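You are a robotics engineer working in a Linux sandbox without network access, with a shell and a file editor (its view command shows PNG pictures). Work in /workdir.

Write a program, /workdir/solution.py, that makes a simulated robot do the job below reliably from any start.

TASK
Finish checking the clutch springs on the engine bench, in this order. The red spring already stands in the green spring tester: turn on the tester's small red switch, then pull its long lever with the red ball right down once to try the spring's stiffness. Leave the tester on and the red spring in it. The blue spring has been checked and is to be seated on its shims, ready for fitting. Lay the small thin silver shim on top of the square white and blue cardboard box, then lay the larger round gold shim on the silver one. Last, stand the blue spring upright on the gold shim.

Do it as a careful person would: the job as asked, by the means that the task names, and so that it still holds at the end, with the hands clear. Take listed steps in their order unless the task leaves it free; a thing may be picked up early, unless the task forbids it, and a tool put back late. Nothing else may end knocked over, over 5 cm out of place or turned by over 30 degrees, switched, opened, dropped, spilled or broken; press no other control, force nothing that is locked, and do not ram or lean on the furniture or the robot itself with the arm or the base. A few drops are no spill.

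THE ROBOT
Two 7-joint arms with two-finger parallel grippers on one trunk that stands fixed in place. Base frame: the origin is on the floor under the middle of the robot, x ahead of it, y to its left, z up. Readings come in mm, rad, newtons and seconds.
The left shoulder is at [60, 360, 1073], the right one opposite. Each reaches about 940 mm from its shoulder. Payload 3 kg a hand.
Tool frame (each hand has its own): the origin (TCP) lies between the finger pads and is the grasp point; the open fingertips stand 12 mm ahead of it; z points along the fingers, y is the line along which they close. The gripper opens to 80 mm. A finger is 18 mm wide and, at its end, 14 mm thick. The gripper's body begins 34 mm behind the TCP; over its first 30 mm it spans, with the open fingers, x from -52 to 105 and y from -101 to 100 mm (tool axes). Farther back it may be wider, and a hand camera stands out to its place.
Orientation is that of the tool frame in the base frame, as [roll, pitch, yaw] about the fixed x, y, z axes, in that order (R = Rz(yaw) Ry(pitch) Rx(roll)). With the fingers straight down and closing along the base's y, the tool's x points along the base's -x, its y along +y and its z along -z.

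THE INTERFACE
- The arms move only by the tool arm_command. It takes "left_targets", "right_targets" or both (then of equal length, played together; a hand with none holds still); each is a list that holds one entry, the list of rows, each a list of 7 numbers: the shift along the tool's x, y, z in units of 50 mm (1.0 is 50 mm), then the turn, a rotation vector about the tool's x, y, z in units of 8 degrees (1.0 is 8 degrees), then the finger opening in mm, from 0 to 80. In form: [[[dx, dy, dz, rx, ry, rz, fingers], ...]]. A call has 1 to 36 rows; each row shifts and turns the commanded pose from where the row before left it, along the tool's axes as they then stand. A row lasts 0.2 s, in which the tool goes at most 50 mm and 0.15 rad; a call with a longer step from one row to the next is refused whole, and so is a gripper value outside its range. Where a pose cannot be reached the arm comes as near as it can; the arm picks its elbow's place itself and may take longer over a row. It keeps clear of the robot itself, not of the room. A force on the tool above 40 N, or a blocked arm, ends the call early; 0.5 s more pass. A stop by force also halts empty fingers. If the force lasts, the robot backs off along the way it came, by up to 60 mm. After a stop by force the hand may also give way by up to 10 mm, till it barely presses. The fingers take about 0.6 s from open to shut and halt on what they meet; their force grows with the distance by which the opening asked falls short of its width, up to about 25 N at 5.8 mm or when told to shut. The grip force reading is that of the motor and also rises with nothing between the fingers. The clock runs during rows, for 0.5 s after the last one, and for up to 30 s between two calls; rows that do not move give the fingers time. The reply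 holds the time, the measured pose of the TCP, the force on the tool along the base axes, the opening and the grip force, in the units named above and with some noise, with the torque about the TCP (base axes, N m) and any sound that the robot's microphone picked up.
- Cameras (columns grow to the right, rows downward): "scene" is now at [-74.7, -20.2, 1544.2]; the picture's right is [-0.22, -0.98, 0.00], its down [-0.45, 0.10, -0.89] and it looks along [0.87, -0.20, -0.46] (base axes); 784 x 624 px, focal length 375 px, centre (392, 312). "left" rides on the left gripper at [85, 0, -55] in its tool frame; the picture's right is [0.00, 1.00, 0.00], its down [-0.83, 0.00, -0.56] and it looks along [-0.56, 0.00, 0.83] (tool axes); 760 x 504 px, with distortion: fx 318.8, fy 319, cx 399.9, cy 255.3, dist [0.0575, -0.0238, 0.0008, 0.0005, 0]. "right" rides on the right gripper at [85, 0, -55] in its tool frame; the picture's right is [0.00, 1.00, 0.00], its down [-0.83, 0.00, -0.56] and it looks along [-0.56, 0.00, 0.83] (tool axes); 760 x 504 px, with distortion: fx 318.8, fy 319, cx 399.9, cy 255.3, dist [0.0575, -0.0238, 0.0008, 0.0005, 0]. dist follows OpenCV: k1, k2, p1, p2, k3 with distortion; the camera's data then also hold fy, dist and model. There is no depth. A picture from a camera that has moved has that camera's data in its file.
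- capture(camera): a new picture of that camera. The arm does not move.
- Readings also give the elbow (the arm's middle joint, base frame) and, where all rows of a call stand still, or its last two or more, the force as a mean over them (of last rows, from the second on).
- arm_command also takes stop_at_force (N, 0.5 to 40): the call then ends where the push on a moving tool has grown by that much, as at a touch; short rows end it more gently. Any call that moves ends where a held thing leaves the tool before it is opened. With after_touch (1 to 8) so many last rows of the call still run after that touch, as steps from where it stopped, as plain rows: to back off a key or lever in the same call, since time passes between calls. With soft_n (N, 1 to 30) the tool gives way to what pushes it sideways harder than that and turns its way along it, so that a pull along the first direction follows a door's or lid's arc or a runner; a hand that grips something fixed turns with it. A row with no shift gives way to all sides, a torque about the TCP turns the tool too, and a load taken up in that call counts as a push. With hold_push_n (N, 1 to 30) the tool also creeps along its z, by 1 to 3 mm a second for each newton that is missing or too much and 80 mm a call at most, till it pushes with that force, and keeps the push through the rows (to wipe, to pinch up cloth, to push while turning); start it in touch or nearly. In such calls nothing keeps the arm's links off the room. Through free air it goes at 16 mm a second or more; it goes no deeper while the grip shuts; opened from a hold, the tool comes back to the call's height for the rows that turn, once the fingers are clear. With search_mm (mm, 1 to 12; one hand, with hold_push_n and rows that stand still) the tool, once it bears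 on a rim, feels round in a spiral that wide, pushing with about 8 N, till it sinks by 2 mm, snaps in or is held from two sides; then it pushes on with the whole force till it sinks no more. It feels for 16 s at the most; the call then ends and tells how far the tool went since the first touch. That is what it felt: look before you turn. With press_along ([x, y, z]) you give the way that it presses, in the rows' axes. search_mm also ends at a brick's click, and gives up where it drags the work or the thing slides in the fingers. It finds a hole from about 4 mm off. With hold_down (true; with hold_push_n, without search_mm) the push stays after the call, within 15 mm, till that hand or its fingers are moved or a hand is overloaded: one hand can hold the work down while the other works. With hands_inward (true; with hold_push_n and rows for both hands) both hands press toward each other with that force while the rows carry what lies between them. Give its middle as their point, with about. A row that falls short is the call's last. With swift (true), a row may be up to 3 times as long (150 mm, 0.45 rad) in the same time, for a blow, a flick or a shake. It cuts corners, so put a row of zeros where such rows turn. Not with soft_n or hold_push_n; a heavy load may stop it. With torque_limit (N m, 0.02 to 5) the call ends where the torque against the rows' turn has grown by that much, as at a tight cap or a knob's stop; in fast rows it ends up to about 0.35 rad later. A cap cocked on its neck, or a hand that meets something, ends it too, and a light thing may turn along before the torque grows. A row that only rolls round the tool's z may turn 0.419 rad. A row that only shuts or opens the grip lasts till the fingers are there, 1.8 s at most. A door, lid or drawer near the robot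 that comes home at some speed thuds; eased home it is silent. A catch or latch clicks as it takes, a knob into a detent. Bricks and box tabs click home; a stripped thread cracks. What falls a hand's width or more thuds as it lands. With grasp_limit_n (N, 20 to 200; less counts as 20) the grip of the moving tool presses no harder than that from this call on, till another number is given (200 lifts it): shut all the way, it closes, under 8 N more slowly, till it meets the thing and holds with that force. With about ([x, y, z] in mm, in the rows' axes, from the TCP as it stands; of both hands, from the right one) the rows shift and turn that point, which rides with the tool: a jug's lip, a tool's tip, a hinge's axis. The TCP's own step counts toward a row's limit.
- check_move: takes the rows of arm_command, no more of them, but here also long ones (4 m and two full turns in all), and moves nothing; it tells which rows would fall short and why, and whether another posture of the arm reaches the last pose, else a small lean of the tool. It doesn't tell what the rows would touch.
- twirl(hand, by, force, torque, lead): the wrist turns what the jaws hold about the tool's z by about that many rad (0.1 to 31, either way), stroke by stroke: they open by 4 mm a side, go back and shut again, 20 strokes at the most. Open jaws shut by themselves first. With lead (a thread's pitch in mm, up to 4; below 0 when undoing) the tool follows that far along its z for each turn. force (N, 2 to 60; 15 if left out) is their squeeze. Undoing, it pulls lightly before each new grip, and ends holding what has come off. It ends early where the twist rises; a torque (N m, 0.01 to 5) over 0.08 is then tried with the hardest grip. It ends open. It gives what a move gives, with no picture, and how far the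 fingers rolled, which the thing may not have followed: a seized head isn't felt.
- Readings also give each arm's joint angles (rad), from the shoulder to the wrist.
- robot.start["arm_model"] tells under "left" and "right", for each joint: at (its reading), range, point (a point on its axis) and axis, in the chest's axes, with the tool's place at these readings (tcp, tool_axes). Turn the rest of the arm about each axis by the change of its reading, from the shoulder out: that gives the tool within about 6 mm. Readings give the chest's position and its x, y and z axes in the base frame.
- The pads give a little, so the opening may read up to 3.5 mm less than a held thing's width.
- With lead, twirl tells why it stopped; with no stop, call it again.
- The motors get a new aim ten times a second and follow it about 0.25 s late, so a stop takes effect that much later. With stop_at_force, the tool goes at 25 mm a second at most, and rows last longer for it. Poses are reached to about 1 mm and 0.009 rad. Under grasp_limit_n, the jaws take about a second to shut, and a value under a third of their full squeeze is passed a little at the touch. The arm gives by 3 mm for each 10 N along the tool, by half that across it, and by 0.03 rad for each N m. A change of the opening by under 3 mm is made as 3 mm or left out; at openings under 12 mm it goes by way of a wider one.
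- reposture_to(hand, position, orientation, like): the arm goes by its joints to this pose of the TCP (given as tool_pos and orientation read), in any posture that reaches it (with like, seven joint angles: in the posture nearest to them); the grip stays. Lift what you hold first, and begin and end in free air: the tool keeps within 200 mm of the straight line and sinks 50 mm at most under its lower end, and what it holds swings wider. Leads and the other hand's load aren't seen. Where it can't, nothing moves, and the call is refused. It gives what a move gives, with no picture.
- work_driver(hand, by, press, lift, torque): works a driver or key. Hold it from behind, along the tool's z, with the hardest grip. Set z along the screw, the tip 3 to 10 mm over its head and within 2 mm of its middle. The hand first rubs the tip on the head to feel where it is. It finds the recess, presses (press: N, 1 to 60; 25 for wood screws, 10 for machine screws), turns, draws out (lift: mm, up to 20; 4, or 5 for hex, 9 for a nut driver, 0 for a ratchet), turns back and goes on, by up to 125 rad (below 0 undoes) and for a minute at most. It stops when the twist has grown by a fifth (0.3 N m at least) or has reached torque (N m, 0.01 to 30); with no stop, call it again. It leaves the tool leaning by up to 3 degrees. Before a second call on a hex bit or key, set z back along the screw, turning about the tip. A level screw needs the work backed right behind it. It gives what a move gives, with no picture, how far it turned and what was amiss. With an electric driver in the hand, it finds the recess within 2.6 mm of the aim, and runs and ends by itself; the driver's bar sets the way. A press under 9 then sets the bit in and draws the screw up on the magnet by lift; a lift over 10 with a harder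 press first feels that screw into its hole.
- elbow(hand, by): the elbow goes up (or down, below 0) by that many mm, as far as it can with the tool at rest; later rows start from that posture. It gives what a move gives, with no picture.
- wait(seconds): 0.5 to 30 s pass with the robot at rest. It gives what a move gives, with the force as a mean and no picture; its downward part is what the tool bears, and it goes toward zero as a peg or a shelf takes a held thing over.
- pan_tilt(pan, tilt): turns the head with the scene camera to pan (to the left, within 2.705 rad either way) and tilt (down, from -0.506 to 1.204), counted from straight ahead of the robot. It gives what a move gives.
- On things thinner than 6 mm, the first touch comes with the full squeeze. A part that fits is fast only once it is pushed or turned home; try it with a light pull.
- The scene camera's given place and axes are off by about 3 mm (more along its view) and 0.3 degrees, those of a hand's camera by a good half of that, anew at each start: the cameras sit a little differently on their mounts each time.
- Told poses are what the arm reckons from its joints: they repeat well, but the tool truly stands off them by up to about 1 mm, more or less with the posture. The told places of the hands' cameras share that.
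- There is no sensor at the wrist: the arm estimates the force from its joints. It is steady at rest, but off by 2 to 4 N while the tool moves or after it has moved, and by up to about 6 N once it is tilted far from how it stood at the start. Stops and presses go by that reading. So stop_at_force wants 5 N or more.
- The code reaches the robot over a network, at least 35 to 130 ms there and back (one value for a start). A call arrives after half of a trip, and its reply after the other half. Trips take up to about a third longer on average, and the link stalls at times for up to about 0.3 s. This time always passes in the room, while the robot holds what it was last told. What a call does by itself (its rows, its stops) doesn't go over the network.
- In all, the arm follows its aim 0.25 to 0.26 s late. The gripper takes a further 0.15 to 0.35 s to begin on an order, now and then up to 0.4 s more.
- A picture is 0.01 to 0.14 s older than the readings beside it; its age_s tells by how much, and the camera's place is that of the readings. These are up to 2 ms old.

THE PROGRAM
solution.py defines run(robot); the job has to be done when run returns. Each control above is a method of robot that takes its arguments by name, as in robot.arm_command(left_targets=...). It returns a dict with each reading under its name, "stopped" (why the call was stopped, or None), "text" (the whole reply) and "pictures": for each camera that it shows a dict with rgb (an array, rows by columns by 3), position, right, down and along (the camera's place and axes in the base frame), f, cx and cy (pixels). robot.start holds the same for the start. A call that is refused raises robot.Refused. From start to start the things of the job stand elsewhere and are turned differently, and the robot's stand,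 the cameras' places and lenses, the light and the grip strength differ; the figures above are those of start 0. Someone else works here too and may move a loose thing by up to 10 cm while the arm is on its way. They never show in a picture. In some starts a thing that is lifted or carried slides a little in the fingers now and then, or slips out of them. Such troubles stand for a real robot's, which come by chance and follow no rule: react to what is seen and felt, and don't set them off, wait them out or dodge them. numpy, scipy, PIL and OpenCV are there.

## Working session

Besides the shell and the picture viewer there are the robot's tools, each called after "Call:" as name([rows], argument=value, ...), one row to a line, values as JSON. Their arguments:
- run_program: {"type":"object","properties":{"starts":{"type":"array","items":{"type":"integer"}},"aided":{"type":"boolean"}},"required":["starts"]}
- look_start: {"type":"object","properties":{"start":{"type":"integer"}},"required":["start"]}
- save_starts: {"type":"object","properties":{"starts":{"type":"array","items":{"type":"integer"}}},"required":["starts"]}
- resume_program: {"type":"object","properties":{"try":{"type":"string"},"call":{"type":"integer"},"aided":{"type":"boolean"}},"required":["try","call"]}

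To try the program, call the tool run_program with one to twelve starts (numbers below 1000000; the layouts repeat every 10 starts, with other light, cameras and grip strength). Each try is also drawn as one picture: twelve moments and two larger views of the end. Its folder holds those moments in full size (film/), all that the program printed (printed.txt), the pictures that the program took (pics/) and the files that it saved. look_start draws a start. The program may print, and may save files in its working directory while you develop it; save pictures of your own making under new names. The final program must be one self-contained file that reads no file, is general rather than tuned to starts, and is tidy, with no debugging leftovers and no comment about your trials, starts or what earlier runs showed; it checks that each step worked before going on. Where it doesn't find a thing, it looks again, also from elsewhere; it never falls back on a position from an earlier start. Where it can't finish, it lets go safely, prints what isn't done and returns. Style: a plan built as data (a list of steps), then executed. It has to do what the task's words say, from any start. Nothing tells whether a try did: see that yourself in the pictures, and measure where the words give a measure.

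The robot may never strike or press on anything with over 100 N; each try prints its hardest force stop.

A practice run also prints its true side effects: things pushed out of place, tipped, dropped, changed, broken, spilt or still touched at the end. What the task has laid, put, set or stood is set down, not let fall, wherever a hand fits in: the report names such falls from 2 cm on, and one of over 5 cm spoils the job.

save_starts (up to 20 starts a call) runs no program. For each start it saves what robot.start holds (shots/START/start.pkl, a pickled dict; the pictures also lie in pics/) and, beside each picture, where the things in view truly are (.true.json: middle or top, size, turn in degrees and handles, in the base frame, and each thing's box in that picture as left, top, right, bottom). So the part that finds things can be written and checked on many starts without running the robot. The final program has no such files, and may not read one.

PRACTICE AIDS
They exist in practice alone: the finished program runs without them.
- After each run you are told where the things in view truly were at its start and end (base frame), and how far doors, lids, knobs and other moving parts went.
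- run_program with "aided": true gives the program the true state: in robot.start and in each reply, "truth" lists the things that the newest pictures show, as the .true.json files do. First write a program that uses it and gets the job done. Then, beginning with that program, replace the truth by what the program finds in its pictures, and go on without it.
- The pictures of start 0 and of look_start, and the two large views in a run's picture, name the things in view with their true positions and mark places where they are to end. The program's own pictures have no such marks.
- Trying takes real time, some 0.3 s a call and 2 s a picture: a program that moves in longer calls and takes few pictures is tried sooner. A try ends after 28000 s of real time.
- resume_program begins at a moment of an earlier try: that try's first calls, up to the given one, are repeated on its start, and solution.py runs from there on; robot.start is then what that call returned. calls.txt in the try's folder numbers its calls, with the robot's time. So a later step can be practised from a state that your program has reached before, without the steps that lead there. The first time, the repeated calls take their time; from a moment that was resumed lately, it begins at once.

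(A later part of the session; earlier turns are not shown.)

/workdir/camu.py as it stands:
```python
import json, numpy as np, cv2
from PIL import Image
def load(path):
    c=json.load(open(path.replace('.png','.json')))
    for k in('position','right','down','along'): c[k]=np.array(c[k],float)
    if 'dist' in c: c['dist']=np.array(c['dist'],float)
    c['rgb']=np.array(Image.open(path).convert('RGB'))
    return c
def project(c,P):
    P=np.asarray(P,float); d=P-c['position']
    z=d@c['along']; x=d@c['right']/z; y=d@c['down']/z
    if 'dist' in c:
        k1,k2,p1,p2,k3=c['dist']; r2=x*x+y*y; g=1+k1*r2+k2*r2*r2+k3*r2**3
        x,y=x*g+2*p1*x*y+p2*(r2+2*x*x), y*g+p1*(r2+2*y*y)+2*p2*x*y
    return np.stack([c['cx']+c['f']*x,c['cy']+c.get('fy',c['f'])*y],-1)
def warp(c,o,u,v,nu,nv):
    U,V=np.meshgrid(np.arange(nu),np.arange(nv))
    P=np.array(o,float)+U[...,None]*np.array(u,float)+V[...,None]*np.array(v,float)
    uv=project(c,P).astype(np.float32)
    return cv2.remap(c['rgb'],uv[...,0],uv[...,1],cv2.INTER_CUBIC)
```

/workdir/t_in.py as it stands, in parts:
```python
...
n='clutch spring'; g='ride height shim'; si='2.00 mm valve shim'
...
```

```bash
cd /workdir && cat part_vision.py
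```

```text
# ------------------------------------------------------------------ seeing

def ramp(value, low, high):
    return np.clip((value - low) / (high - low), 0, 1).astype(np.float32)


def disc(diameter):
    size = 2 * int(diameter / 2) + 1
    return cv2.getStructuringElement(cv2.MORPH_ELLIPSE, (size, size))


class View:
    """A hand camera's picture as white-balanced colour maps, with the fingers masked out."""

    def __init__(self, picture, tcp, tool, width):
        self.picture = picture
        self.eye = np.array(picture["position"], float)
        self.axes = np.array([picture[key] for key in ("right", "down", "along")], float)
        rgb = cv2.GaussianBlur(picture["rgb"].astype(np.float32), (0, 0), 0.7) + 1
        top = rgb.max(axis=2)
        greys = rgb[(top > 50) & (top < 245) & (rgb.min(axis=2) > 0.7 * top)]
        if len(greys):
            rgb /= np.median(greys / greys.mean(axis=1, keepdims=True), axis=0)
        r, g, b = rgb.transpose(2, 0, 1)
        self.light = np.log(rgb.min(axis=2) + 15)
        self.blueness = (b - r) / (b + r + 12) * (b > g)
        yellowness = (np.minimum(r, g) - b) / np.minimum(g + b + 12, 3 * np.maximum(280 - b, 25))
        self.colours = {
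            "blue": ramp(self.blueness, 0.10, 0.22),
            "yellow": ramp(yellowness, 0.06, 0.13) * (r - g < 0.6 * (r - b)),
            "red": ramp((r - np.maximum(g, b)) / (r + g + 12), 0.15, 0.33),
            "green": ramp((g - np.maximum(r, b)) / (g + r + 12), 0.04, 0.10),
        }
        self.colours["grey"] = 1 - ramp(np.ptp(rgb, axis=2) / (top + 20), 0.12, 0.25)
        fingers = []
        for side in (-1, 1):
            tip = corners((-10, 10, side * (width / 2 - 1), side * (width / 2 + 16)), -8, 13)
            root = corners((-13, 13, side * (width / 2 + 2), side * (width / 2 + 30)), -40)
            fingers.append(tcp + np.vstack([tip, root]) @ tool.T)
        self.clear = 1 - self.cover(fingers)

    def pixels(self, points):
        """Where points show in the picture; points well out of sight fall outside of it."""
        camera = self.picture
        local = (points - self.eye) @ self.axes.T
        depth = np.maximum(local[..., 2], np.hypot(local[..., 0], local[..., 1]) / 1.7 + 1e-6)
        x, y = local[..., 0] / depth, local[..., 1] / depth
        k1, k2, p1, p2, k3 = camera.get("dist", np.zeros(5))
        r2 = x * x + y * y
        gain = 1 + r2 * (k1 + r2 * (k2 + r2 * k3))
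        u = x * gain + 2 * p1 * x * y + p2 * (r2 + 2 * x * x)
        v = y * gain + 2 * p2 * x * y + p1 * (r2 + 2 * y * y)
        return np.stack([camera["cx"] + camera["f"] * u,
                         camera["cy"] + camera.get("fy", camera["f"]) * v], axis=-1).astype(np.float32)

    def sample(self, points, *maps):
        """The values that maps of the picture have at a grid of points."""
        where = self.pixels(points)
        return [cv2.remap(values, where, None, cv2.INTER_LINEAR) for values in maps]

    def cover(self, shapes, window=None, wire=0.0):
        """How much of each pixel of a window (left, top, width, height) some shapes cover.

        A shape is the points of a convex solid or, with a wire thickness, of a bent wire.
        """
        left, top, width, height = window or (0, 0, *self.light.shape[::-1])
        fine = 3 if window else 1
        canvas = np.zeros((height * fine, width * fine), np.uint8)
        for points in shapes:
            path = np.round(((self.pixels(points) - (left, top) + 0.5) * fine - 0.5) * 16).astype(np.int32)
            if wire:
                thickness = int(np.ceil(wire * fine * self.scale(points.mean(axis=0))))
                cv2.polylines(canvas, [path], False, 255, thickness, cv2.LINE_8, 4)
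            else:
                cv2.fillConvexPoly(canvas, cv2.convexHull(path), 255, cv2.LINE_8, 4)
        return cv2.resize(canvas, (width, height), interpolation=cv2.INTER_AREA).astype(np.float32) / 255

    def scale(self, point):
        """Pixels per mm at a point."""
        return self.picture["f"] / max((point - self.eye) @ self.axes[2], 40.0)

    def sees(self, point):
        return self.sample(point[None, None], self.clear)[0].item() > 0.5

    def slopes(self, points, step):
        """The slope of the log brightness per mm over a level grid, as complex numbers."""
        light, clear = self.sample(points, self.light, self.clear)
        clear = cv2.erode((clear > 0.99).astype(np.float32), disc(7))
        dx, dy = (slope - 0.7 * cv2.GaussianBlur(slope * clear, (0, 0), 3 / step)
                  for slope in np.gradient(cv2.GaussianBlur(light, (0, 0), 0.6 / step ** 0.5 + 0.4), step))
        return (dx + 1j * dy) * clear, clear


def peaks(scores, spacing, least, count):
    """Indices of the highest local maxima."""
    tops = np.argwhere((scores >= cv2.dilate(scores, disc(spacing))) & (scores > least))
    return sorted(map(tuple, tops), key=lambda index: -scores[index])[:count]


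def match_layout(views, layers, centre, half, yaws, step):
    """Finds a pattern of rectangles; layers are (feature, height, [(rectangle, weight)])."""
    reach = max(np.hypot(*corners(rect, 0)[:, :2].T).max() for _, _, parts in layers for rect, _ in parts)
    pattern_points = grid(np.zeros(3), reach + step, step)
    margin = len(pattern_points) // 2
    points = grid(at(centre, BENCH), (round(half / step) + margin) * step, step)
    found = []
    for feature, height, _ in layers:
        total = weight = 1e-6
        for view in views:
            values, clear = view.sample(points + height * UP, feature(view), view.clear)
            clear = clear / np.linalg.norm(points - view.eye, axis=2) ** 2 * 1e5
            total, weight = total + values * clear, weight + clear
        found.append((total / weight).astype(np.float32))
    best = (-1.0, None)
    for yaw in yaws:
        local = pattern_points @ turn("z", yaw)
        scores = 0
        for values, (_, _, parts) in zip(found, layers):
            shapes = [(ramp(-outside(rect, local), -step / 2, step / 2), w) for rect, w in parts]
            support = np.max([shape for shape, _ in shapes], axis=0)
            pattern = sum(shape * w for shape, w in shapes)
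            pattern = pattern - support * pattern.sum() / support.sum()
            mean, square = (cv2.matchTemplate(v, support, cv2.TM_CCORR) for v in (values, values ** 2))
            spread = np.maximum(square - mean ** 2 / support.sum(), 0) + 0.002 * support.sum()
            scores = scores + cv2.matchTemplate(values, pattern, cv2.TM_CCORR) / np.sqrt(spread * (pattern ** 2).sum())
        row, column = np.unravel_index(scores.argmax(), scores.shape)
        if scores[row, column] / len(layers) > best[0]:
            best = (scores[row, column] / len(layers), Place(points[row + margin, column + margin], yaw))
    return best


def find_layout(views, layers, centre, half, yaws, least):
    """A coarse search for a pattern, then a fine one; None if it is not there."""
    _, place = match_layout(views, layers, centre, half, yaws, 4.0)
    score, place = match_layout(views, layers, place.origin, 8, place.yaw + np.arange(-4, 4.1, 0.5), 1.0)
    return place if score > least else None


def blue(view):
    return view.colours["blue"]


def green(view):
    return view.colours["green"]


def red(view):
    return view.colours["red"]


def ink(view):
    """Thin dark strokes, as of print."""
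    width = 7 * view.picture["f"] / (view.eye[2] - BENCH - BOX.height)
    strokes = cv2.morphologyEx(view.light, cv2.MORPH_BLACKHAT, disc(width))
    return cv2.GaussianBlur(ramp(strokes, 0.05, 0.4), (0, 0), width / 4)


BOX_LAYOUT = [
    (blue, BOX.height, [(BOX_TOP, 0), (BOX_BAND, 1), (BOX_BRAND, 0.4)]),
    (ink, BOX.height, [((-48, 82, -82, 82), 0), (BOX_BRAND, 0.7)] + [(rect, 1) for rect in BOX_TEXT]),
]
TESTER_LAYOUT = [
    (green, TESTER_BASE_HEIGHT - 4, [((0, 90, -50, 150), 0), ((0, 90, -30, 130), 1)]),
    (green, 3.0, [((-20, 15, -15, 115), 0), ((0, 15, -15, 115), 1)]),
    (red, SWITCH[2], [((-50, 25, -35, 35), 0), ((-24, 3, -10, 10), 1)]),
]


def fit_outline(views, masks, shapes, start, strides, wire=0.0):
    """Fits shapes(parameters) to a (colour, known) pair of masks in each view.

    Returns the parameters and the mean overlap, from 0 to 1.
    """
    start, patches = np.array(start, float), []
    points = np.vstack(shapes(start))
    for view, (colour, known) in zip(views, masks):
        where, margin = view.pixels(points), 12 * view.scale(points.mean(axis=0))
        left, top = np.maximum(where.min(axis=0) - margin, 0).astype(int)
        right, bottom = np.minimum(where.max(axis=0) + margin, known.shape[::-1]).astype(int)
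        if right > left and bottom > top:
            window, known = (left, top, right - left, bottom - top), known[top:bottom, left:right]
            if (view.cover([points], window) * known).sum() > 0.35 * cv2.contourArea(cv2.convexHull(where)):
                patches.append((view, window, known, colour[top:bottom, left:right] * known))
    if not patches:
        return start, 0.0

    def mismatch(offsets):
        posed, overlaps = shapes(start + offsets * strides), []
        for view, window, known, colour in patches:
            cover = view.cover(posed, window, wire) * known
            shared = np.minimum(cover, colour).sum()
            overlaps.append(shared / (cover.sum() + colour.sum() - shared + 1e-6))
        return -np.mean(overlaps)

    simplex = np.vstack([np.zeros(len(start)), np.eye(len(start))])
    best = minimize(mismatch, simplex[0], method="Nelder-Mead",
                    options={"initial_simplex": simplex, "xatol": 0.05, "fatol": 2e-3, "maxfev": 200})
    return start + best.x * strides, -best.fun


def roundness(slopes, clear, radius, step):
    """How well edges run round a circle about each point, and how much of that circle is seen."""
    points = grid(np.zeros(3), radius + 3, step)
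    angle = np.arctan2(points[..., 1], points[..., 0])
    ring = np.exp(-0.5 * ((np.linalg.norm(points, axis=2) - radius) / (0.3 + step / 2)) ** 2)
    ring /= ring.sum()
    strength, direction = edge_strength(slopes), np.angle(slopes)
    total = sum(share * cv2.filter2D(strength * wave(order * direction), -1, ring * wave(order * angle))
                for order, share in ((2, 0.3), (4, 0.4), (6, 0.3)) for wave in (np.cos, np.sin))
    seen = cv2.filter2D(clear, -1, ring)
    return total / np.maximum(seen, 0.7), seen


def edge_strength(slopes):
    return np.abs(slopes) ** 2 / (np.abs(slopes) ** 2 + 0.02 ** 2)


def spread(values, radius):
    """The mean over a disc about each point."""
    kernel = disc(2 * radius).astype(np.float32)
    return cv2.filter2D(values, -1, kernel / kernel.sum())


def find_shims(views, shim, support, centre, half):
    """Sightings of a shim that lies at a height, by its round edges and its colour, the best first."""
    step = 0.5 if half < 100 else 1.0
    points = grid(at(centre, support + shim.height), half + shim.radius + 8, step)
    maps = []
    for view in views:
        slopes, clear = view.slopes(points, step)
        score, seen = roundness(slopes, clear, shim.radius, step)
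        colour = spread(view.sample(points, view.colours[shim.colour])[0], shim.radius / step)
        if shim is GOLD:
            score = (score + roundness(slopes, clear, GOLD_HOLE, step)[0]) / 2 * ramp(colour, 0.15, 0.6)
        else:
            label = ramp(spread(edge_strength(slopes), SILVER_LABEL / step), 0.25, 0.6)
            score = score * (0.7 + 0.3 * label) * ramp(colour, 0.6, 0.95)
        maps.append(score * ramp(seen, 0.4, 0.6))
    scores = np.max(maps, axis=0).astype(np.float32)
    return [Sighting(points[index] - UP * shim.height / 2, UP, scores[index])
            for index in peaks(scores, 30 / step, 0.2, 12)]


def box_blues(box, eye):
    """The blue parts of the box that face a camera, as solids with a margin."""
    top, rects = BOX.height, [BOX_BAND, BOX_BRAND, (85, 85, -85, 85), (-85, 85, 85, 85), (-85, 85, -85, -85)]
    parts = [corners(np.add(rect, (-4, 4, -4, 4)), top) for rect in rects]
    parts += [corners((side * 82, side * 89, -89, 89), 0, top) for side in (-1, 1)
              if side * to_local(box, eye)[0] > 80]
    return [to_base(box, part) for part in parts]


def unconfused(view, box):
    """Where in a view neither the fingers nor the blue of the box can be mixed up with the spring."""
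    return view.clear * (1 - view.cover(box_blues(box, view.eye))) if box else view.clear


def filled_blue(view, known, near):
    """The blue of a view with the gaps between coils filled in."""
    wire = ramp(view.blueness, 0.05, 0.15) * known
    reach = 9 * view.scale(near)
    swollen = cv2.distanceTransform((wire < 0.5).astype(np.uint8), cv2.DIST_L2, 5) < reach
    return np.maximum(wire, cv2.distanceTransform(swollen.astype(np.uint8), cv2.DIST_L2, 5) > reach + 1)


def find_springs(views, support, centre, half, box):
    """Rough sightings of the spring, standing or lying at a height, by its outline, the best first."""
    knowns = [unconfused(view, box) for view in views]
    masks = [(filled_blue(view, known, at(centre, support + 25)), known) for view, known in zip(views, knowns)]
    sightings = []
    for height, yaws in ((SPRING.height / 2, [None]), (SPRING.radius, [0, 60, 120])):
        points = grid(at(centre, support + height), half + 30, 3.0)
        total, weight = 0.0, 0.5
        for view, pair in zip(views, masks):
            colour, known = view.sample(points, *pair)
            total, weight = total + colour * known, weight + known
        blobs = spread(total / weight, 4) - spread(total / weight, 14)
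        for index, yaw in product(peaks(blobs, 14, 0.12, 3 if half < 100 else 8), yaws):
            def posed(p):
                return at(p, support + height), UP if yaw is None else heading(p[2])
            start = [*points[index][:2]] + ([] if yaw is None else [yaw])
            best, overlap = fit_outline(views, masks, lambda p: [cylinder(*posed(p), SPRING.radius, SPRING.height - 2)],
                                        start, np.array([4, 4, 20])[:len(start)])
            sightings.append(Sighting(*posed(best), overlap))
    return sorted(sightings, key=lambda sighting: -sighting.score)


def fit_coils(view, box, posed, strides):
    """Fits the spring's wire to a near view; posed(offsets) gives its centre and axis."""
    known = unconfused(view, box)
    centre, axis = posed(np.zeros(len(strides)))
    inside = view.cover([cylinder(centre, axis, SPRING.radius, SPRING.height)]) * known > 0.5
    if not inside.any():
        return Sighting(centre, axis, 0.0)
    level = max(np.percentile(view.blueness[inside], 80), 0.1)
    masks = [(ramp(view.blueness, 0.3 * level, 0.8 * level), known)]

    def coils(p):
        middle, along = posed(p[1:])
        rise = np.linspace(-0.5, 0.5, 73)[:, None]
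        return [circle(middle + 47 * rise * along, along, 11.1, np.radians(p[0]) + 12 * np.pi * rise)]

    fits = [fit_outline([view], masks, coils, [phase] + [0] * len(strides), np.array([40, *strides]), 2.3)
            for phase in range(0, 360, 60)]
    best, overlap = max(fits, key=lambda fit: fit[1])
    return Sighting(*posed(best[1:]), overlap)


def refine_spring(view, box, rough):
    """Sharpens a rough sighting of the spring at rest."""
    if rough.axis[2] > 0.5:
        return fit_coils(view, box, lambda p: (rough.centre + at(p, 0), UP), [2, 2])
    return fit_coils(view, box, lambda p: (rough.centre + at(p, 0), turn("z", p[2]) @ rough.axis), [2, 2, 6])


def square_up(view, place):
    """The tester's yaw, sharpened by the direction of the level edges of its base."""
    points = grid(to_base(place, [35, 50, TESTER_BASE_HEIGHT]), 95, 1.0)
    slopes, _ = view.slopes(points, 1.0)
    weight = edge_strength(slopes) ** 2 * (outside((-35, 80, -36, 136), to_local(place, points)) < 0)
    yaw = place.yaw
    for window in (8, 6, 4, 4, 4, 4):
        off = (np.degrees(np.angle(slopes)) - yaw + 45) % 90 - 45
        yaw += np.average(off, weights=weight * np.exp(-0.5 * (off / window) ** 2) + 1e-12)
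    return yaw


def fit_switch(view, tester):
    """The tester's origin and the angle of the switch's blade (clockwise from upright) in a near view."""
    def knob(p):
        place = Place(tester.origin + at(p, 0), tester.yaw)
        blade = corners((-24, -6, -4, 4), -11, 11) @ turn("x", p[2]).T
        return [to_base(place, SWITCH + part) for part in (blade, cylinder([-3, 0, 0], heading(0), 11, 6))]

    fits = [fit_outline([view], [(red(view), view.clear)], knob, [0, 0, angle], np.array([3, 3, 15]))
            for angle in (-45, 0, 45)]
    best, overlap = max(fits, key=lambda fit: fit[1])
    return tester.origin + at(best, 0), best[2], overlap


def shows_figures(view, tester):
    """Whether anything is written on the tester's display."""
    y, z = np.meshgrid(np.arange(34, 104, 0.5), np.arange(15, 30, 0.5))
    light, = view.sample(to_base(tester, np.dstack([0 * y, y, z])), view.light)
    strokes = cv2.morphologyEx(light, cv2.MORPH_BLACKHAT, np.ones((1, 15), np.uint8))
    print('figures', np.percentile(strokes, 98))
    return np.percentile(strokes, 98) > 0.15


def fit_ball(view, tester):
    """How far the lever's ball is to the left of where it should rest, or None if it is not there."""
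    slope = np.radians(LEVER_REST)
    rest = to_base(tester, LEVER_PIVOT + LEVER_LENGTH * np.array([-np.sin(slope), 0, np.cos(slope)]))
    sight = (rest - view.eye) / np.linalg.norm(rest - view.eye)

    def ball(p):
        return [cylinder(rest + p[:2] @ view.axes[:2], sight, BALL_RADIUS, 0)]

    best, overlap = fit_outline([view], [(red(view), view.clear)], ball, [0, 0], np.array([3, 3]))
    return best, overlap
```

```bash
cd /workdir && cat part_arm.py part_job1.py test_tail1.py; cat runs/010_start1/printed.txt
```

```text
# ------------------------------------------------------------------ moving

def pose(point, yaw=0.0, lean=0.0, roll=0.0):
    """A pose of the tool: the fingers point down, leaning toward the yaw's heading, the camera behind."""
    return np.array([*point, yaw, lean, roll], float)


def axes(where):
    return turn("ZY", [where[3], -where[4]]) @ np.diag([-1.0, 1.0, -1.0]) @ turn("z", where[5])


def shifted(where, shift):
    return where + np.r_[shift, 0, 0, 0]


def raised(where, z):
    return pose(at(where, z), *where[3:])


def between(start, end, step):
    """Poses from just after one to another, a step or 7 degrees apart at the most."""
    change = end - start
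    count = int(np.ceil(max(np.linalg.norm(change[:3]) / step, np.abs(change[3:]).sum() / 7, 1)))
    return [start + change * k / count for k in range(1, count + 1)]


def tip_depth(lean):
    """How far the lowest edge of the fingertips is below the TCP."""
    return 12 * np.cos(np.radians(lean)) + 9 * abs(np.sin(np.radians(lean)))


def hand_points(opening):
    """Points on the fingers, body, camera and wrist, in the tool frame."""
    ring = np.linspace(0, 2 * np.pi, 12, endpoint=False)
    across = np.linspace(-102, 102, 18)
    points = [(x, side * (opening / 2 + out), z) for x, side in product((-9, 0, 9), (-1, 1))
              for out, z in ((0, 12), (14, 12), (17, -8), (27, -30))]
    points += [*product((-20, 0, 20), across, [-34]), *product((-32, 32), across, [-75])]
    points += [(85 + 19 * np.cos(a), y, -55 + 19 * np.sin(a)) for a in ring for y in (-14, 14)]
    points += [(52 * np.cos(a), 52 * np.sin(a), z) for a in ring for z in (-115, -180, -250)]
    return np.array(points, float)


Obstacle = namedtuple("Obstacle", "place rect rounding top")


def clearance(poses, opening, obstacles):
    """The least gap between the hand at these poses and the obstacles; height counts double."""
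    hand = hand_points(opening)
    points = np.vstack([where[:3] + hand @ axes(where).T for where in poses])
    return min(np.maximum(outside(o.rect, to_local(o.place, points)) - o.rounding,
                          2 * (points[:, 2] - o.top)).min() for o in obstacles)


class Arm:
    """One arm, moved by absolute poses."""

    def __init__(self, robot, side):
        self.robot, self.side, self.reply = robot, side, robot.start
        self.sign = 1 if side == "left" else -1
        self.shoulder = np.array([60.0, 360.0 * self.sign, 1073.0])
        self.rest = pose([390, 450 * self.sign, 1260])
        self.opening = 80.0
        self.pose = pose(self.position)
        self.aim = (self.position, self.rotation)

    @property
    def position(self):
        return np.array(self.reply[self.side + "_tool_pos"], float)

    @property
    def rotation(self):
        return Rotation.from_euler("xyz", self.reply[self.side + "_orientation"]).as_matrix()

    @property
    def force(self):
        return np.array(self.reply[self.side + "_contact_force"], float)

    @property
    def width(self):
        return self.reply[self.side + "_width"]

    def azimuth(self, point):
        return bearing(point[:2] - self.shoulder[:2])

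    def reaches(self, where):
        """Whether the wrist is within the arm's span and the hand's twist within its range."""
        along = axes(where)[:, 2]
        flange = where[:3] - 207 * along
        back = at(self.shoulder - flange, 0)
        back -= along * (back @ along)
        span = np.linalg.norm(flange + 88 * back / np.linalg.norm(back) - self.shoulder)
        return 280 < span < 700 and -195 <= self.sign * (where[3] - self.azimuth(where)) <= 100

    def send(self, rows, **options):
        self.reply = self.robot.arm_command(**{self.side + "_targets": [rows]}, **options)

    def move(self, *stops, step=40.0, opening=None, loaded=False, **options):
        """Goes through the poses, a step to the row; False if it was stopped or fell short."""
        self.opening = self.opening if opening is None else opening
        way = [where for start, end in zip((self.pose, *stops), stops) for where in between(start, end, step)]
        way += way[-1:] * (step > 10)
        for first in range(0, len(way), 36):
            rows, (point, tool) = [], self.aim
            for where in way[first:first + 36]:
                twist = Rotation.from_matrix(tool.T @ axes(where)).as_rotvec(degrees=True)
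                rows.append(np.r_[tool.T @ (where[:3] - point) / 50, twist / 8, self.opening].tolist())
                point, tool = where[:3], axes(where)
            start = self.pose
            self.send(rows, **options)
            self.pose, self.aim = where, (point, tool)
            if self.reply["stopped"] or (not loaded and np.linalg.norm(self.position - point) > 5):
                self.resume_from([start, *way[first:first + 36]])
                return False
        if not loaded:
            error = Rotation.from_matrix(tool.T @ self.rotation).as_rotvec()
            self.aim = ((point + self.position) / 2, tool @ Rotation.from_rotvec(0.3 * error).as_matrix())
        return True

    def resume_from(self, way):
        """Takes up the measured pose after a move that ended somewhere along its way."""
        def askew(where):
            return np.degrees(Rotation.from_matrix(axes(where).T @ self.rotation).magnitude())

        nearest = min(way, key=askew)
        self.pose = pose(self.position, *nearest[3:])
        self.aim = (self.position, self.rotation)
        if askew(nearest) > 4:
            self.straighten()

    def straighten(self):
        """Turns the tool in place to the orientation that it is meant to have."""
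        twist = Rotation.from_matrix(self.rotation.T @ axes(self.pose)).as_rotvec(degrees=True)
        count = int(np.linalg.norm(twist) / 6) + 1
        self.send([np.r_[0, 0, 0, twist / count / 8, self.opening].tolist()] * count)
        self.aim = (self.aim[0], axes(self.pose))

    def grip(self, opening):
        self.opening = opening
        self.send([[0, 0, 0, 0, 0, 0, float(opening)]] * 2)
        return self.width

    def feel_down(self, expected, overrun=4.0):
        """Lowers the tool until it touches; returns how far above the expected height that was."""
        stages = [(expected + 7, 5.0, 8.0), (expected - overrun, 1.0, 5.0)]
        for depth, step, force in stages:
            if self.pose[2] > depth and not self.move(raised(self.pose, depth), step=step, stop_at_force=force):
                break
        else:
            return None
        touched = self.position[2]
        if touched > expected + 2 and self.move(raised(self.pose, touched - 3), step=0.7, stop_at_force=5):
            return self.feel_down(expected, overrun)
        return self.position[2] - expected

    def look(self):
        picture = self.robot.capture(camera=self.side)["pictures"][self.side]
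        return View(picture, self.position, self.rotation, self.width)


# ------------------------------------------------------------------ the tester

class Tester:
    """Finds the spring tester and works its switch and lever with one arm."""

    def __init__(self, arm):
        self.arm, self.place = arm, None

    def find(self):
        for x, y, lean in ((500, -200, 8), (500, 30, 8), (500, -430, 8), (560, -200, 25), (380, -200, 0)):
            self.arm.move(pose([x, y, 1170], 0, lean))
            view = self.arm.look()
            place = find_layout([view], TESTER_LAYOUT, [x + 200, y], 320, range(-40, 41, 5), 0.5)
            if place and self.measure(Place(place.origin, square_up(view, place))):
                return
        raise Trouble("the spring tester was not found")

    def measure(self, rough):
        """Locates the switch from three sides; the error of the camera's mount turns with the hand and drops out."""
        rows, origins, yaws = [], [], []
        for twist in (35, -35, 0):
            yaw = rough.yaw + twist
            self.arm.move(pose(rough.origin + 95 * UP - 40 * heading(yaw), yaw), opening=30)
            view = self.arm.look()
            origin, _, overlap = fit_switch(view, rough)
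            if overlap < 0.6:
                self.arm.move(raised(self.arm.pose, BENCH + 200))
                return False
            rows.append(np.hstack([np.eye(2), turn("z", yaw)[:2, :2]]))
            origins.append(origin[:2])
            yaws.append(square_up(view, rough))
        solution = np.linalg.lstsq(np.vstack(rows), np.concatenate(origins), rcond=None)[0]
        self.place = Place(at(solution, BENCH), np.median(yaws))
        return True

    def at_switch(self, right, tip_height):
        """The hand upright, shifted to the right of the switch's axis, its fingertips above that axis."""
        return pose(to_base(self.place, SWITCH + [-19, -right, tip_height + 12]), self.place.yaw)

    def switch_on(self):
        """The switch is too low to be turned by the wrist, so each finger turns it half of the way."""
        arm = self.arm
        for attempt, aside in enumerate((0, 2.5, -2.5, 0)):
            arm.move(self.at_switch(aside - 1.5, 30), opening=30)
            arm.move(self.at_switch(aside - 1.5, -1), step=5, stop_at_force=8)
            arm.move(self.at_switch(aside - 11, -13), self.at_switch(aside - 13, -13), step=1.5, stop_at_force=10)
            arm.move(shifted(arm.pose, -8 * heading(self.place.yaw + 90)), self.at_switch(aside, 7.5), step=5)
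            arm.move(self.at_switch(aside + 20, 7.5), step=1.5, stop_at_force=10)
            arm.move(self.at_switch(aside + 12, 10), self.at_switch(aside + 12, 40), step=8)
            if self.is_on():
                return
        raise Trouble("the tester did not come on")

    def is_on(self):
        """Whether the display shows figures and the switch points to ON, as far as each can be seen."""
        self.arm.move(pose(to_base(self.place, [-45, 25, 110]), self.place.yaw))
        view = self.arm.look()
        _, angle, overlap = fit_switch(view, self.place)
        return overlap > 0.6 and abs((angle - 45 + 90) % 180 - 90) < 15 and shows_figures(view, self.place)

    def at_lever(self, angle, back=0.0):
        """The open hand pointing along the lever, its upper finger on the ball at this angle of pull."""
        slope = np.radians(LEVER_REST + angle)
        ball = to_base(self.place, LEVER_PIVOT + LEVER_LENGTH * np.array([-np.sin(slope), 0, np.cos(slope)]))
        where = pose(ball, self.place.yaw, max(48.0, LEVER_REST + angle - 3), -90)
        return shifted(where, axes(where) @ [0, BALL_RADIUS - 40, -back])

    def lever_state(self):
        """The angle to which the hand has come, and the force with which the lever pushes back."""
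        arm = self.arm
        x, _, z = to_local(self.place, arm.position + (40 - BALL_RADIUS) * arm.rotation[:, 1]) - LEVER_PIVOT
        return np.degrees(np.arctan2(-x, z)) - LEVER_REST, arm.force @ arm.rotation[:, 1]

    def pull_lever(self):
        arm = self.arm
        arm.move(pose(to_base(self.place, [-150, 0, 270]), self.place.yaw, 20), opening=80)
        arm.move(pose(self.at_lever(-2, 150)[:3], self.place.yaw, 48), self.at_lever(-2, 90))
        ball = fit_ball(arm.look(), self.place)
        print('ball', ball)
        arm.move(self.at_lever(-2), step=15)
        arm.move(*map(self.at_lever, range(0, 51, 2)), step=9, loaded=True)
        for goal in [*range(52, 70, 2), *np.arange(69, 78, 0.5)]:
            done = arm.move(self.at_lever(goal), step=1.0, loaded=True)
            angle, force = self.lever_state()
            print(goal, round(angle, 1), round(force, 1), arm.force, arm.width, done, DBG(arm))
            if goal > 70 and (not done or force > 34 or goal - angle > 1.0):
                break
        arm.move(*map(self.at_lever, np.arange(angle - 1, 50, -1)), step=2.5, loaded=True)
        arm.move(*map(self.at_lever, range(50, -3, -2)), step=9, loaded=True)
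        arm.move(self.at_lever(-2, 90), step=20)
        arm.move(pose(self.at_lever(-2, 150)[:3], self.place.yaw, 48), arm.rest)

def DBG(arm):
    r=arm.robot.capture(camera='scene') if False else arm.reply
    return [(t['name'][-6:],t.get('now')) for t in r.get('truth',[]) if 'now' in t and 'tester' in t['name'] and 'ram' not in t['name']]
def run(robot):
    np.set_printoptions(precision=1,suppress=True)
    L,R=Arm(robot,'left'),Arm(robot,'right')
    L.move(L.rest)
    T=Tester(R); T.find()
    k=[t for t in robot.start['truth'] if t['name']=='spring tester switch'][0]['pivot']
    print('knob err',(T.place.origin-k)[:2],T.place.yaw)
    send=R.send
    def s2(rows,**o):
        send(rows,**o)
        if 'stop_at_force' in o or R.reply['stopped']: print('  ',to_local(T.place,R.position)-SWITCH-[0,0,12],R.force,(R.reply['stopped'] or '')[:70],'click' in R.reply['text'],DBG(R))
    R.send=s2
    T.is_on()
    T.switch_on()
    T.pull_lever()
knob err [-1.1  0. ] 0.19779654440374494
   [-19.2   1.3  -1. ] [ 1.2 -3.6  2.5]  False [('switch', 0.0), (' lever', -0.0)]
   [-18.5  11.  -12. ] [-1.6 -8.   1.7]  False [('switch', 44.9), (' lever', -0.0)]
   [-18.8 -16.8   8.6] [1.  0.9 2.6]  True [('switch', 90.0), (' lever', -0.0)]
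figures 0.7395534
ball (array([-2.6, -2.7]), np.float64(0.9049311280250549))
   [ 65.5   5.  417. ] [-1.9 -2.3  2.4] stopped in row 7 (right hand): the force on the tool passed its limit  False [('switch', 90.0), (' lever', -0.0)]
   [ 67.1   5.7 412.7] [ 0.6 -1.1 -3.2] stopped in row 5 (right hand): the force on the tool passed its limit  False [('switch', 90.0), (' lever', -0.0)]
52 52.3 1.0 [-0.8 -0.7 -0.7] 80.0 True [('switch', 90.0), (' lever', -0.0)]
54 54.3 0.2 [-0.2 -3.3 -0.1] 80.0 True [('switch', 90.0), (' lever', -0.0)]
56 56.4 0.4 [-2.  -2.9  0.4] 80.0 True [('switch', 90.0), (' lever', -0.0)]
58 58.7 -0.9 [ 0.  -1.3  0.9] 80.0 True [('switch', 90.0), (' lever', -0.0)]
60 60.7 -1.0 [ 0.4 -1.6  0.9] 80.0 True [('switch', 90.0), (' lever', -0.0)]
62 62.6 0.1 [-1.5 -1.9  0.3] 80.0 True [('switch', 90.0), (' lever', -0.0)]
64 64.6 -0.0 [ 0.4 -2.4 -0.1] 80.0 True [('switch', 90.0), (' lever', -0.0)]
66 66.9 -0.0 [-2.3 -2.7  0.5] 80.0 True [('switch', 90.0), (' lever', -0.0)]
68 69.0 0.8 [-1.  -1.3 -0.6] 80.0 True [('switch', 90.0), (' lever', -0.0)]
69.0 69.9 2.7 [ 0.8 -1.5 -2.9] 80.0 True [('switch', 90.0), (' lever', -0.0)]
69.5 70.5 1.4 [-1.5 -2.  -1.2] 80.0 True [('switch', 90.0), (' lever', -0.0)]
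70.0 70.8 1.8 [-1.4 -2.6 -1.6] 80.0 True [('switch', 90.0), (' lever', -0.0)]
70.5 71.4 0.4 [-2.1 -2.6 -0.1] 80.0 True [('switch', 90.0), (' lever', -0.0)]
71.0 72.1 0.6 [-2.8 -1.  -0.3] 80.0 True [('switch', 90.0), (' lever', -0.0)]
71.5 72.4 -0.0 [-1.8 -2.7  0.2] 80.0 True [('switch', 90.0), (' lever', -0.0)]
72.0 73.0 1.2 [-1.9 -4.4 -1. ] 80.0 True [('switch', 90.0), (' lever', -0.0)]
72.5 73.6 0.7 [-1.3 -1.3 -0.6] 80.0 True [('switch', 90.0), (' lever', -0.0)]
73.0 74.0 2.2 [-1.7 -1.3 -2.1] 80.0 True [('switch', 90.0), (' lever', -0.0)]
73.5 74.5 1.5 [-0.3 -3.9 -1.5] 80.0 True [('switch', 90.0), (' lever', -0.0)]
74.0 75.1 1.3 [-1.9 -4.9 -1.2] 80.0 True [('switch', 90.0), (' lever', -0.0)]
74.5 75.7 -1.0 [-1.4 -3.2  1.1] 80.0 True [('switch', 90.0), (' lever', -0.0)]
75.0 76.1 0.1 [-0.7 -1.3 -0.1] 80.0 True [('switch', 90.0), (' lever', -0.0)]
75.5 76.7 0.2 [-0.3 -3.  -0.2] 80.0 True [('switch', 90.0), (' lever', -0.0)]
76.0 77.1 0.1 [ 0.1 -4.7 -0.1] 80.0 True [('switch', 90.0), (' lever', -0.0)]
76.5 77.7 1.6 [ 0.8 -3.8 -1.6] 80.0 True [('switch', 90.0), (' lever', -0.0)]
77.0 78.2 -0.1 [-0.1 -3.2  0.1] 80.0 True [('switch', 90.0), (' lever', -0.0)]
77.5 78.8 -0.0 [-2.  -4.1  0. ] 80.0 True [('switch', 90.0), (' lever', -0.0)]
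```

```bash
cd /workdir && cat ex6.py; cat data.py; cat t_box.py | head -40; ls runs
```

```text
def run(robot):
  try:
    L,Rr=Arm(robot,'left'),Arm(robot,'right')
    T={t['name']:t for t in robot.start['truth']}
    knob=np.array(T['spring tester switch']['pivot']); 
    L.move(pose([400,420,1250]))
    Rr.move(pose([500,-230,1170],0,8)); Rr.look('surveyR')
    Rr.move(pose(knob+[-70,0,110],0,5),opening=30); Rr.look('knob1')
    Rr.move(pose(knob+[-22,0,55],0,0)); Rr.look('knob2')
    Rr.move(pose(knob+[-150,0,250],0,20),opening=80)
    ball=knob+[63,5,391]
    p=pose(ball,0,48,-90); R=axes(p)
    Rr.move(pose(ball-170*R[:,2],0,48,0)); Rr.look('ball1')
    Rr.move(pose(ball-90*R[:,2]-23*R[:,1]*-1,0,48,-90)); Rr.look('ball2')
    Rr.move(pose([380,-480,1280]))
    for y in (420,170,-80):
        L.move(pose([500,y,1150],0,8)); L.look('survey'); T.update(L.truth)
    box=np.array(T['clutch kit box']['centre'])
    for name,w,zg,zp in (('2.00 mm valve shim',40,None,930),('ride height shim',56,None,932),('clutch spring',54,903,938)):
      for attempt in range(2):
        p=np.array(T[name]['centre'][:2]); az=L.az(p); u=np.array([np.cos(np.radians(az)),np.sin(np.radians(az))])
        lean=8
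        L.move(pose([*(p-60*u),1080],az,0),opening=w); L.look('mid '+name); T.update(L.truth); p=np.array(T[name]['centre'][:2])
        L.move(pose([*(p-20*u),1000],az,0)); L.look('look '+name); T.update(L.truth); p=np.array(T[name]['centre'][:2])
        if zg is None: g=p-u*(12*np.sin(np.radians(lean))-4)
        else: g=p
        L.move(pose([*g,955],az,lean)); L.look('hover '+name); T.update(L.truth)
        if np.linalg.norm(p-T[name]['centre'][:2])>3: print('moved',name); continue
        if zg is None:
            L.move(pose([*g,898],az,lean),step=12)
            L.move(pose([*g,888],az,lean),step=1,stop_at_force=5)
        else: L.move(pose([*g,zg],az,lean),step=12)
        z0=L.position[2]
        wd=L.grip(0)
        L.move(pose([*g,z0+20],az,lean),step=8)
        L.move(pose([*g,z0+75],az,lean),step=20); L.look('lifted '+name); T.update(L.truth)
        held=np.array(T[name]['centre'][:2])-L.position[:2]
        print(name[:8],'z0',z0,'w',wd,L.width,'tilt',T[name].get('tilt'),end=' | ')
        if L.width<15: continue
        box=np.array(T['clutch kit box']['centre']); az2=L.az(box); u2=np.array([np.cos(np.radians(az2)),np.sin(np.radians(az2))])
        q=box[:2]-(held@u)*u2
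        L.move(pose([*(q-10*u2),z0+95],az2,lean),step=25); L.look('over '+name); T.update(L.truth)
        if np.linalg.norm(box-T['clutch kit box']['centre'])>3: print('box moved'); return
        print('w',L.width,'tilt',T[name].get('tilt'),end=' | ')
        if L.width<15: continue
        L.move(pose([*q,z0+zp-880+8],az2,lean),step=10)
        L.move(pose([*q,z0+zp-880-5],az2,lean),step=1,stop_at_force=5); print('dz',round(L.position[2]-z0-zp+880,1),end=' ')
        L.grip(w,2)
        L.move(pose([*q,1015],az2,lean),step=15); L.look('placed '+name); T.update(L.truth)
        print(np.array(T[name]['centre'])-box)
        L.move(pose([*(q-80*u2),1080],az2,0)); L.look('after '+name)
        break
  finally:
    pickle.dump(LOG,open('log.pkl','wb'))
import pickle,glob,numpy as np
from camu import load
def runpics(d):
    L=[e for e in pickle.load(open(d+'/log.pkl','rb')) if e[0]=='pic']
    fs=sorted(f for f in glob.glob(d+'/pics/*.png') if '/000_' not in f)
    return [dict(file=f,tag=e[1],side=e[2],truth={t['name']:t for t in e[4] if not (t['name'] in('clutch spring','upper coils') and t['centre'][1]<-60 and t['centre'][0]>815)},tcp=np.array(e[5]),rpy=e[6],width=e[7]) for f,e in zip(fs,L)]
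ALL={s:runpics(f'runs/009_start{s}') for s in range(1,11)}
import time,sys
exec(open('part_head.py').read()+open('part_vision.py').read())
from data import *
from camu import load
def V(p): return View(load(p['file']),p['tcp'],Rotation.from_euler('xyz',p['rpy']).as_matrix(),p['width'])
def fl(views,layers,centre,half,yaws):
    s0,place=match_layout(views,layers,centre,half,yaws,4.0)
    s,place=match_layout(views,layers,place.origin,8,place.yaw+np.arange(-4,4.1,.5),1.0)
    return s0,s,place
if __name__=='__main__':
  for s in range(1,11):
    P=ALL[s]; t0=time.time()
    k=np.array(P[1]['truth']['spring tester switch']['pivot'])
    s0,sc,pl=fl([V(P[0])],TESTER_LAYOUT,[700,-200],300,range(-30,31,5))
    print(s,'tester %.2f %.2f'%(s0,sc),(pl.origin-k)[:2].round(1),pl.yaw,'%.1fs'%(time.time()-t0),end=' | '); t0=time.time()
    sv=[V(p) for p in P if p['tag']=='survey']; b=[p['truth']['clutch kit box'] for p in P if 'clutch kit box' in p['truth']][0]
    s0,sc,pl=fl(sv,BOX_LAYOUT,[700,170],400,range(0,360,5))
    print('box %.2f %.2f'%(s0,sc),(pl.origin-b['centre'])[:2].round(1),(pl.yaw-b['yaw']+180)%360-180,'%.1fs'%(time.time()-t0),end=' | ')
    for p in P:
        if p['tag'].startswith('over') :
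            s0,sc,q=fl([V(p)],BOX_LAYOUT,pl.origin,20,[pl.yaw]); print('%.2f'%sc,(q.origin-b['centre'])[:2].round(),end=' ')
    print()
002_start0
003_start0
004_start0
005_start0
006_start0
007_start0
008_start0
009_start1
009_start10
009_start2
009_start3
009_start4
009_start5
009_start6
009_start7
009_start8
009_start9
010_start1
```

```bash
cd /workdir && cat t_in.py | head -40; timeout 500 python3 t_in.py 2>&1 | cut -c1-220 | tail -24; python3 - <<'E'
import json,glob,numpy as np
for s in range(10):
    T={}
    for f in glob.glob(f'shots/{s}/pics/*.true.json')+glob.glob(f'shots/{s}/*.true.json'):
        d=json.load(open(f)); d=d if isinstance(d,list) else d.get('things',d)
        for t in d: T.setdefault(t['name'],t)
    b=T['clutch kit box']['centre']; k=T['spring tester switch']['pivot']
    print(s,'box',np.round(b[:2]),round(np.hypot(b[0]-60,b[1]-360)),'knob',np.round(k[:2]),[(n[:12],np.round(t['centre'][:2]).astype(int).tolist(),int(t['size'][2])) for n,t in T.items() if 'size' in t and 'centre' in t and t['size'][2]>55 and t['centre'][2]>880 and t['centre'][1]>-260 and 'tester' not in n][:6])
E
```

```text
from t_box import *
n='clutch spring'; g='ride height shim'; si='2.00 mm valve shim'
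np.set_printoptions(suppress=True)
for s in range(1,11):
    P=ALL[s]; sv=[p for p in P if p['tag']=='survey']; b=[p['truth']['clutch kit box'] for p in P if 'clutch kit box' in p['truth']][0]
    print(s,end=': ')
    for p in P:
        k=p['tag'].split()[0]; T=p['truth']
        if k not in('over','placed'): continue
        v=V(p); R=Rotation.from_euler('xyz',p['rpy']).as_matrix()
        box=find_layout([v],BOX_LAYOUT,b['centre'],20,[b['yaw']],0.3)
        E=lambda a,n:(R.T@at(a-np.array(T[n]['centre']),0))[:2]
        if p['tag']=='over '+g and p['width']>10:
            t=np.array(T[g]['centre']); H=find_shims([v],GOLD,p['tcp'][2]-13.3,p['tcp'],15); S=find_shims([v],SILVER,930,T[si]['centre'],8)
            print('gold held %.2f'%H[0].score,E(H[0].centre,g).round(1),'silver',E(S[0].centre,si).round(1),end=' | ')
        if p['tag']=='over '+n and p['width']>10 and s not in(5,7):
            c0=p['tcp']+2*UP; G=find_shims([v],GOLD,932,T[g]['centre'],8)
            x=fit_coils(v,box,lambda q:(c0+R@q[:3],Rotation.from_rotvec(R[:,1]*q[3],degrees=True).apply(UP)),[4,1,2,6])
            y=fit_coils(v,box,lambda q:(c0+at(R@at(q,0),0),UP),[4,1])
            print('spring %.2f'%x.score,E(x.centre-25*x.axis,n).round(1),'fixed z %.2f'%y.score,E(y.centre,n).round(1),'gold',E(G[0].centre,g).round(1),end=' | ')
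        if p['tag']=='placed '+n and s not in(5,7):
            y=refine_spring(v,box,Sighting(np.array(T[n]['centre'])+12.5*UP,UP,0)); print('placed %.2f'%y.score,E(y.centre,n).round(1),end='')
    print()
1: gold held 0.50 [ 2.3 -0.4] silver [ 2.  -0.3] | spring 0.64 [-4.2 -1.3] fixed z 0.59 [-2.6 -1.4] gold [ 0.9 -0.4] | placed 0.74 [-0.6 -0.6]
2: gold held 0.54 [-0.9  2.2] silver [-3.3  1.1] | spring 0.67 [-6.   2.1] fixed z 0.59 [-5.1  2.2] gold [-2.3  2.4] | placed 0.69 [-5.1  2.6]
3: gold held 0.45 [-3.5 -0.1] silver [-1.6  0. ] | spring 0.64 [-2.7  0. ] fixed z 0.62 [-2.7 -0.1] gold [-1.4  0.5] | placed 0.78 [-2.1  0.2]
4: gold held 0.49 [-0.7  0.2] silver [-0.7  0.8] | spring 0.64 [-6.7  0.8] fixed z 0.59 [-5.7  0.8] gold [-1.8  0.7] | placed 0.75 [-2.9  0.3]
5: 
6: gold held 0.44 [-0.6  1.6] silver [2.1 0.6] | spring 0.60 [-1.8  1.3] fixed z 0.55 [-2.4  1.2] gold [2.1 0.6] | placed 0.79 [0.7 1.2]
7: gold held 0.37 [2.1 0.2] silver [ 1.9 -0.8] | 
8: gold held 0.51 [-2.1  1.4] silver [-0.5  1.3] | spring 0.68 [-2.1  1.5] fixed z 0.65 [-3.   1.3] gold [-1.   1.5] | placed 0.78 [-0.6  1.8]
9: gold held 0.60 [-2.3 -0.6] silver [ 0.5 -0.5] | spring 0.72 [-1.3 -0.2] fixed z 0.67 [ 0. -1.] gold [-0.6 -1.5] | placed 0.74 [-0.4 -1.3]
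10: gold held 0.53 [ 3.5 -1.5] silver [-0.5 -0.9] | spring 0.66 [-5.4 -2.4] fixed z 0.64 [-4.7 -2.5] gold [-1.  -1.7] | placed 0.73 [-2.1 -2. ]
0 box [691.  -5.] 729 knob [ 730. -220.] []
1 box [685.  92.] 680 knob [ 730. -170.] []
2 box [786. 119.] 765 knob [ 780. -170.] []
3 box [752. 109.] 736 knob [ 730. -170.] []
4 box [795.  71.] 790 knob [ 730. -170.] []
5 box [792. 260.] 739 knob [ 730. -120.] []
6 box [730. 227.] 683 knob [ 780. -120.] []
7 box [850. 256.] 797 knob [ 780. -170.] []
8 box [781.  56.] 782 knob [ 730. -220.] []
9 box [752. 304.] 694 knob [ 730. -120.] []
```

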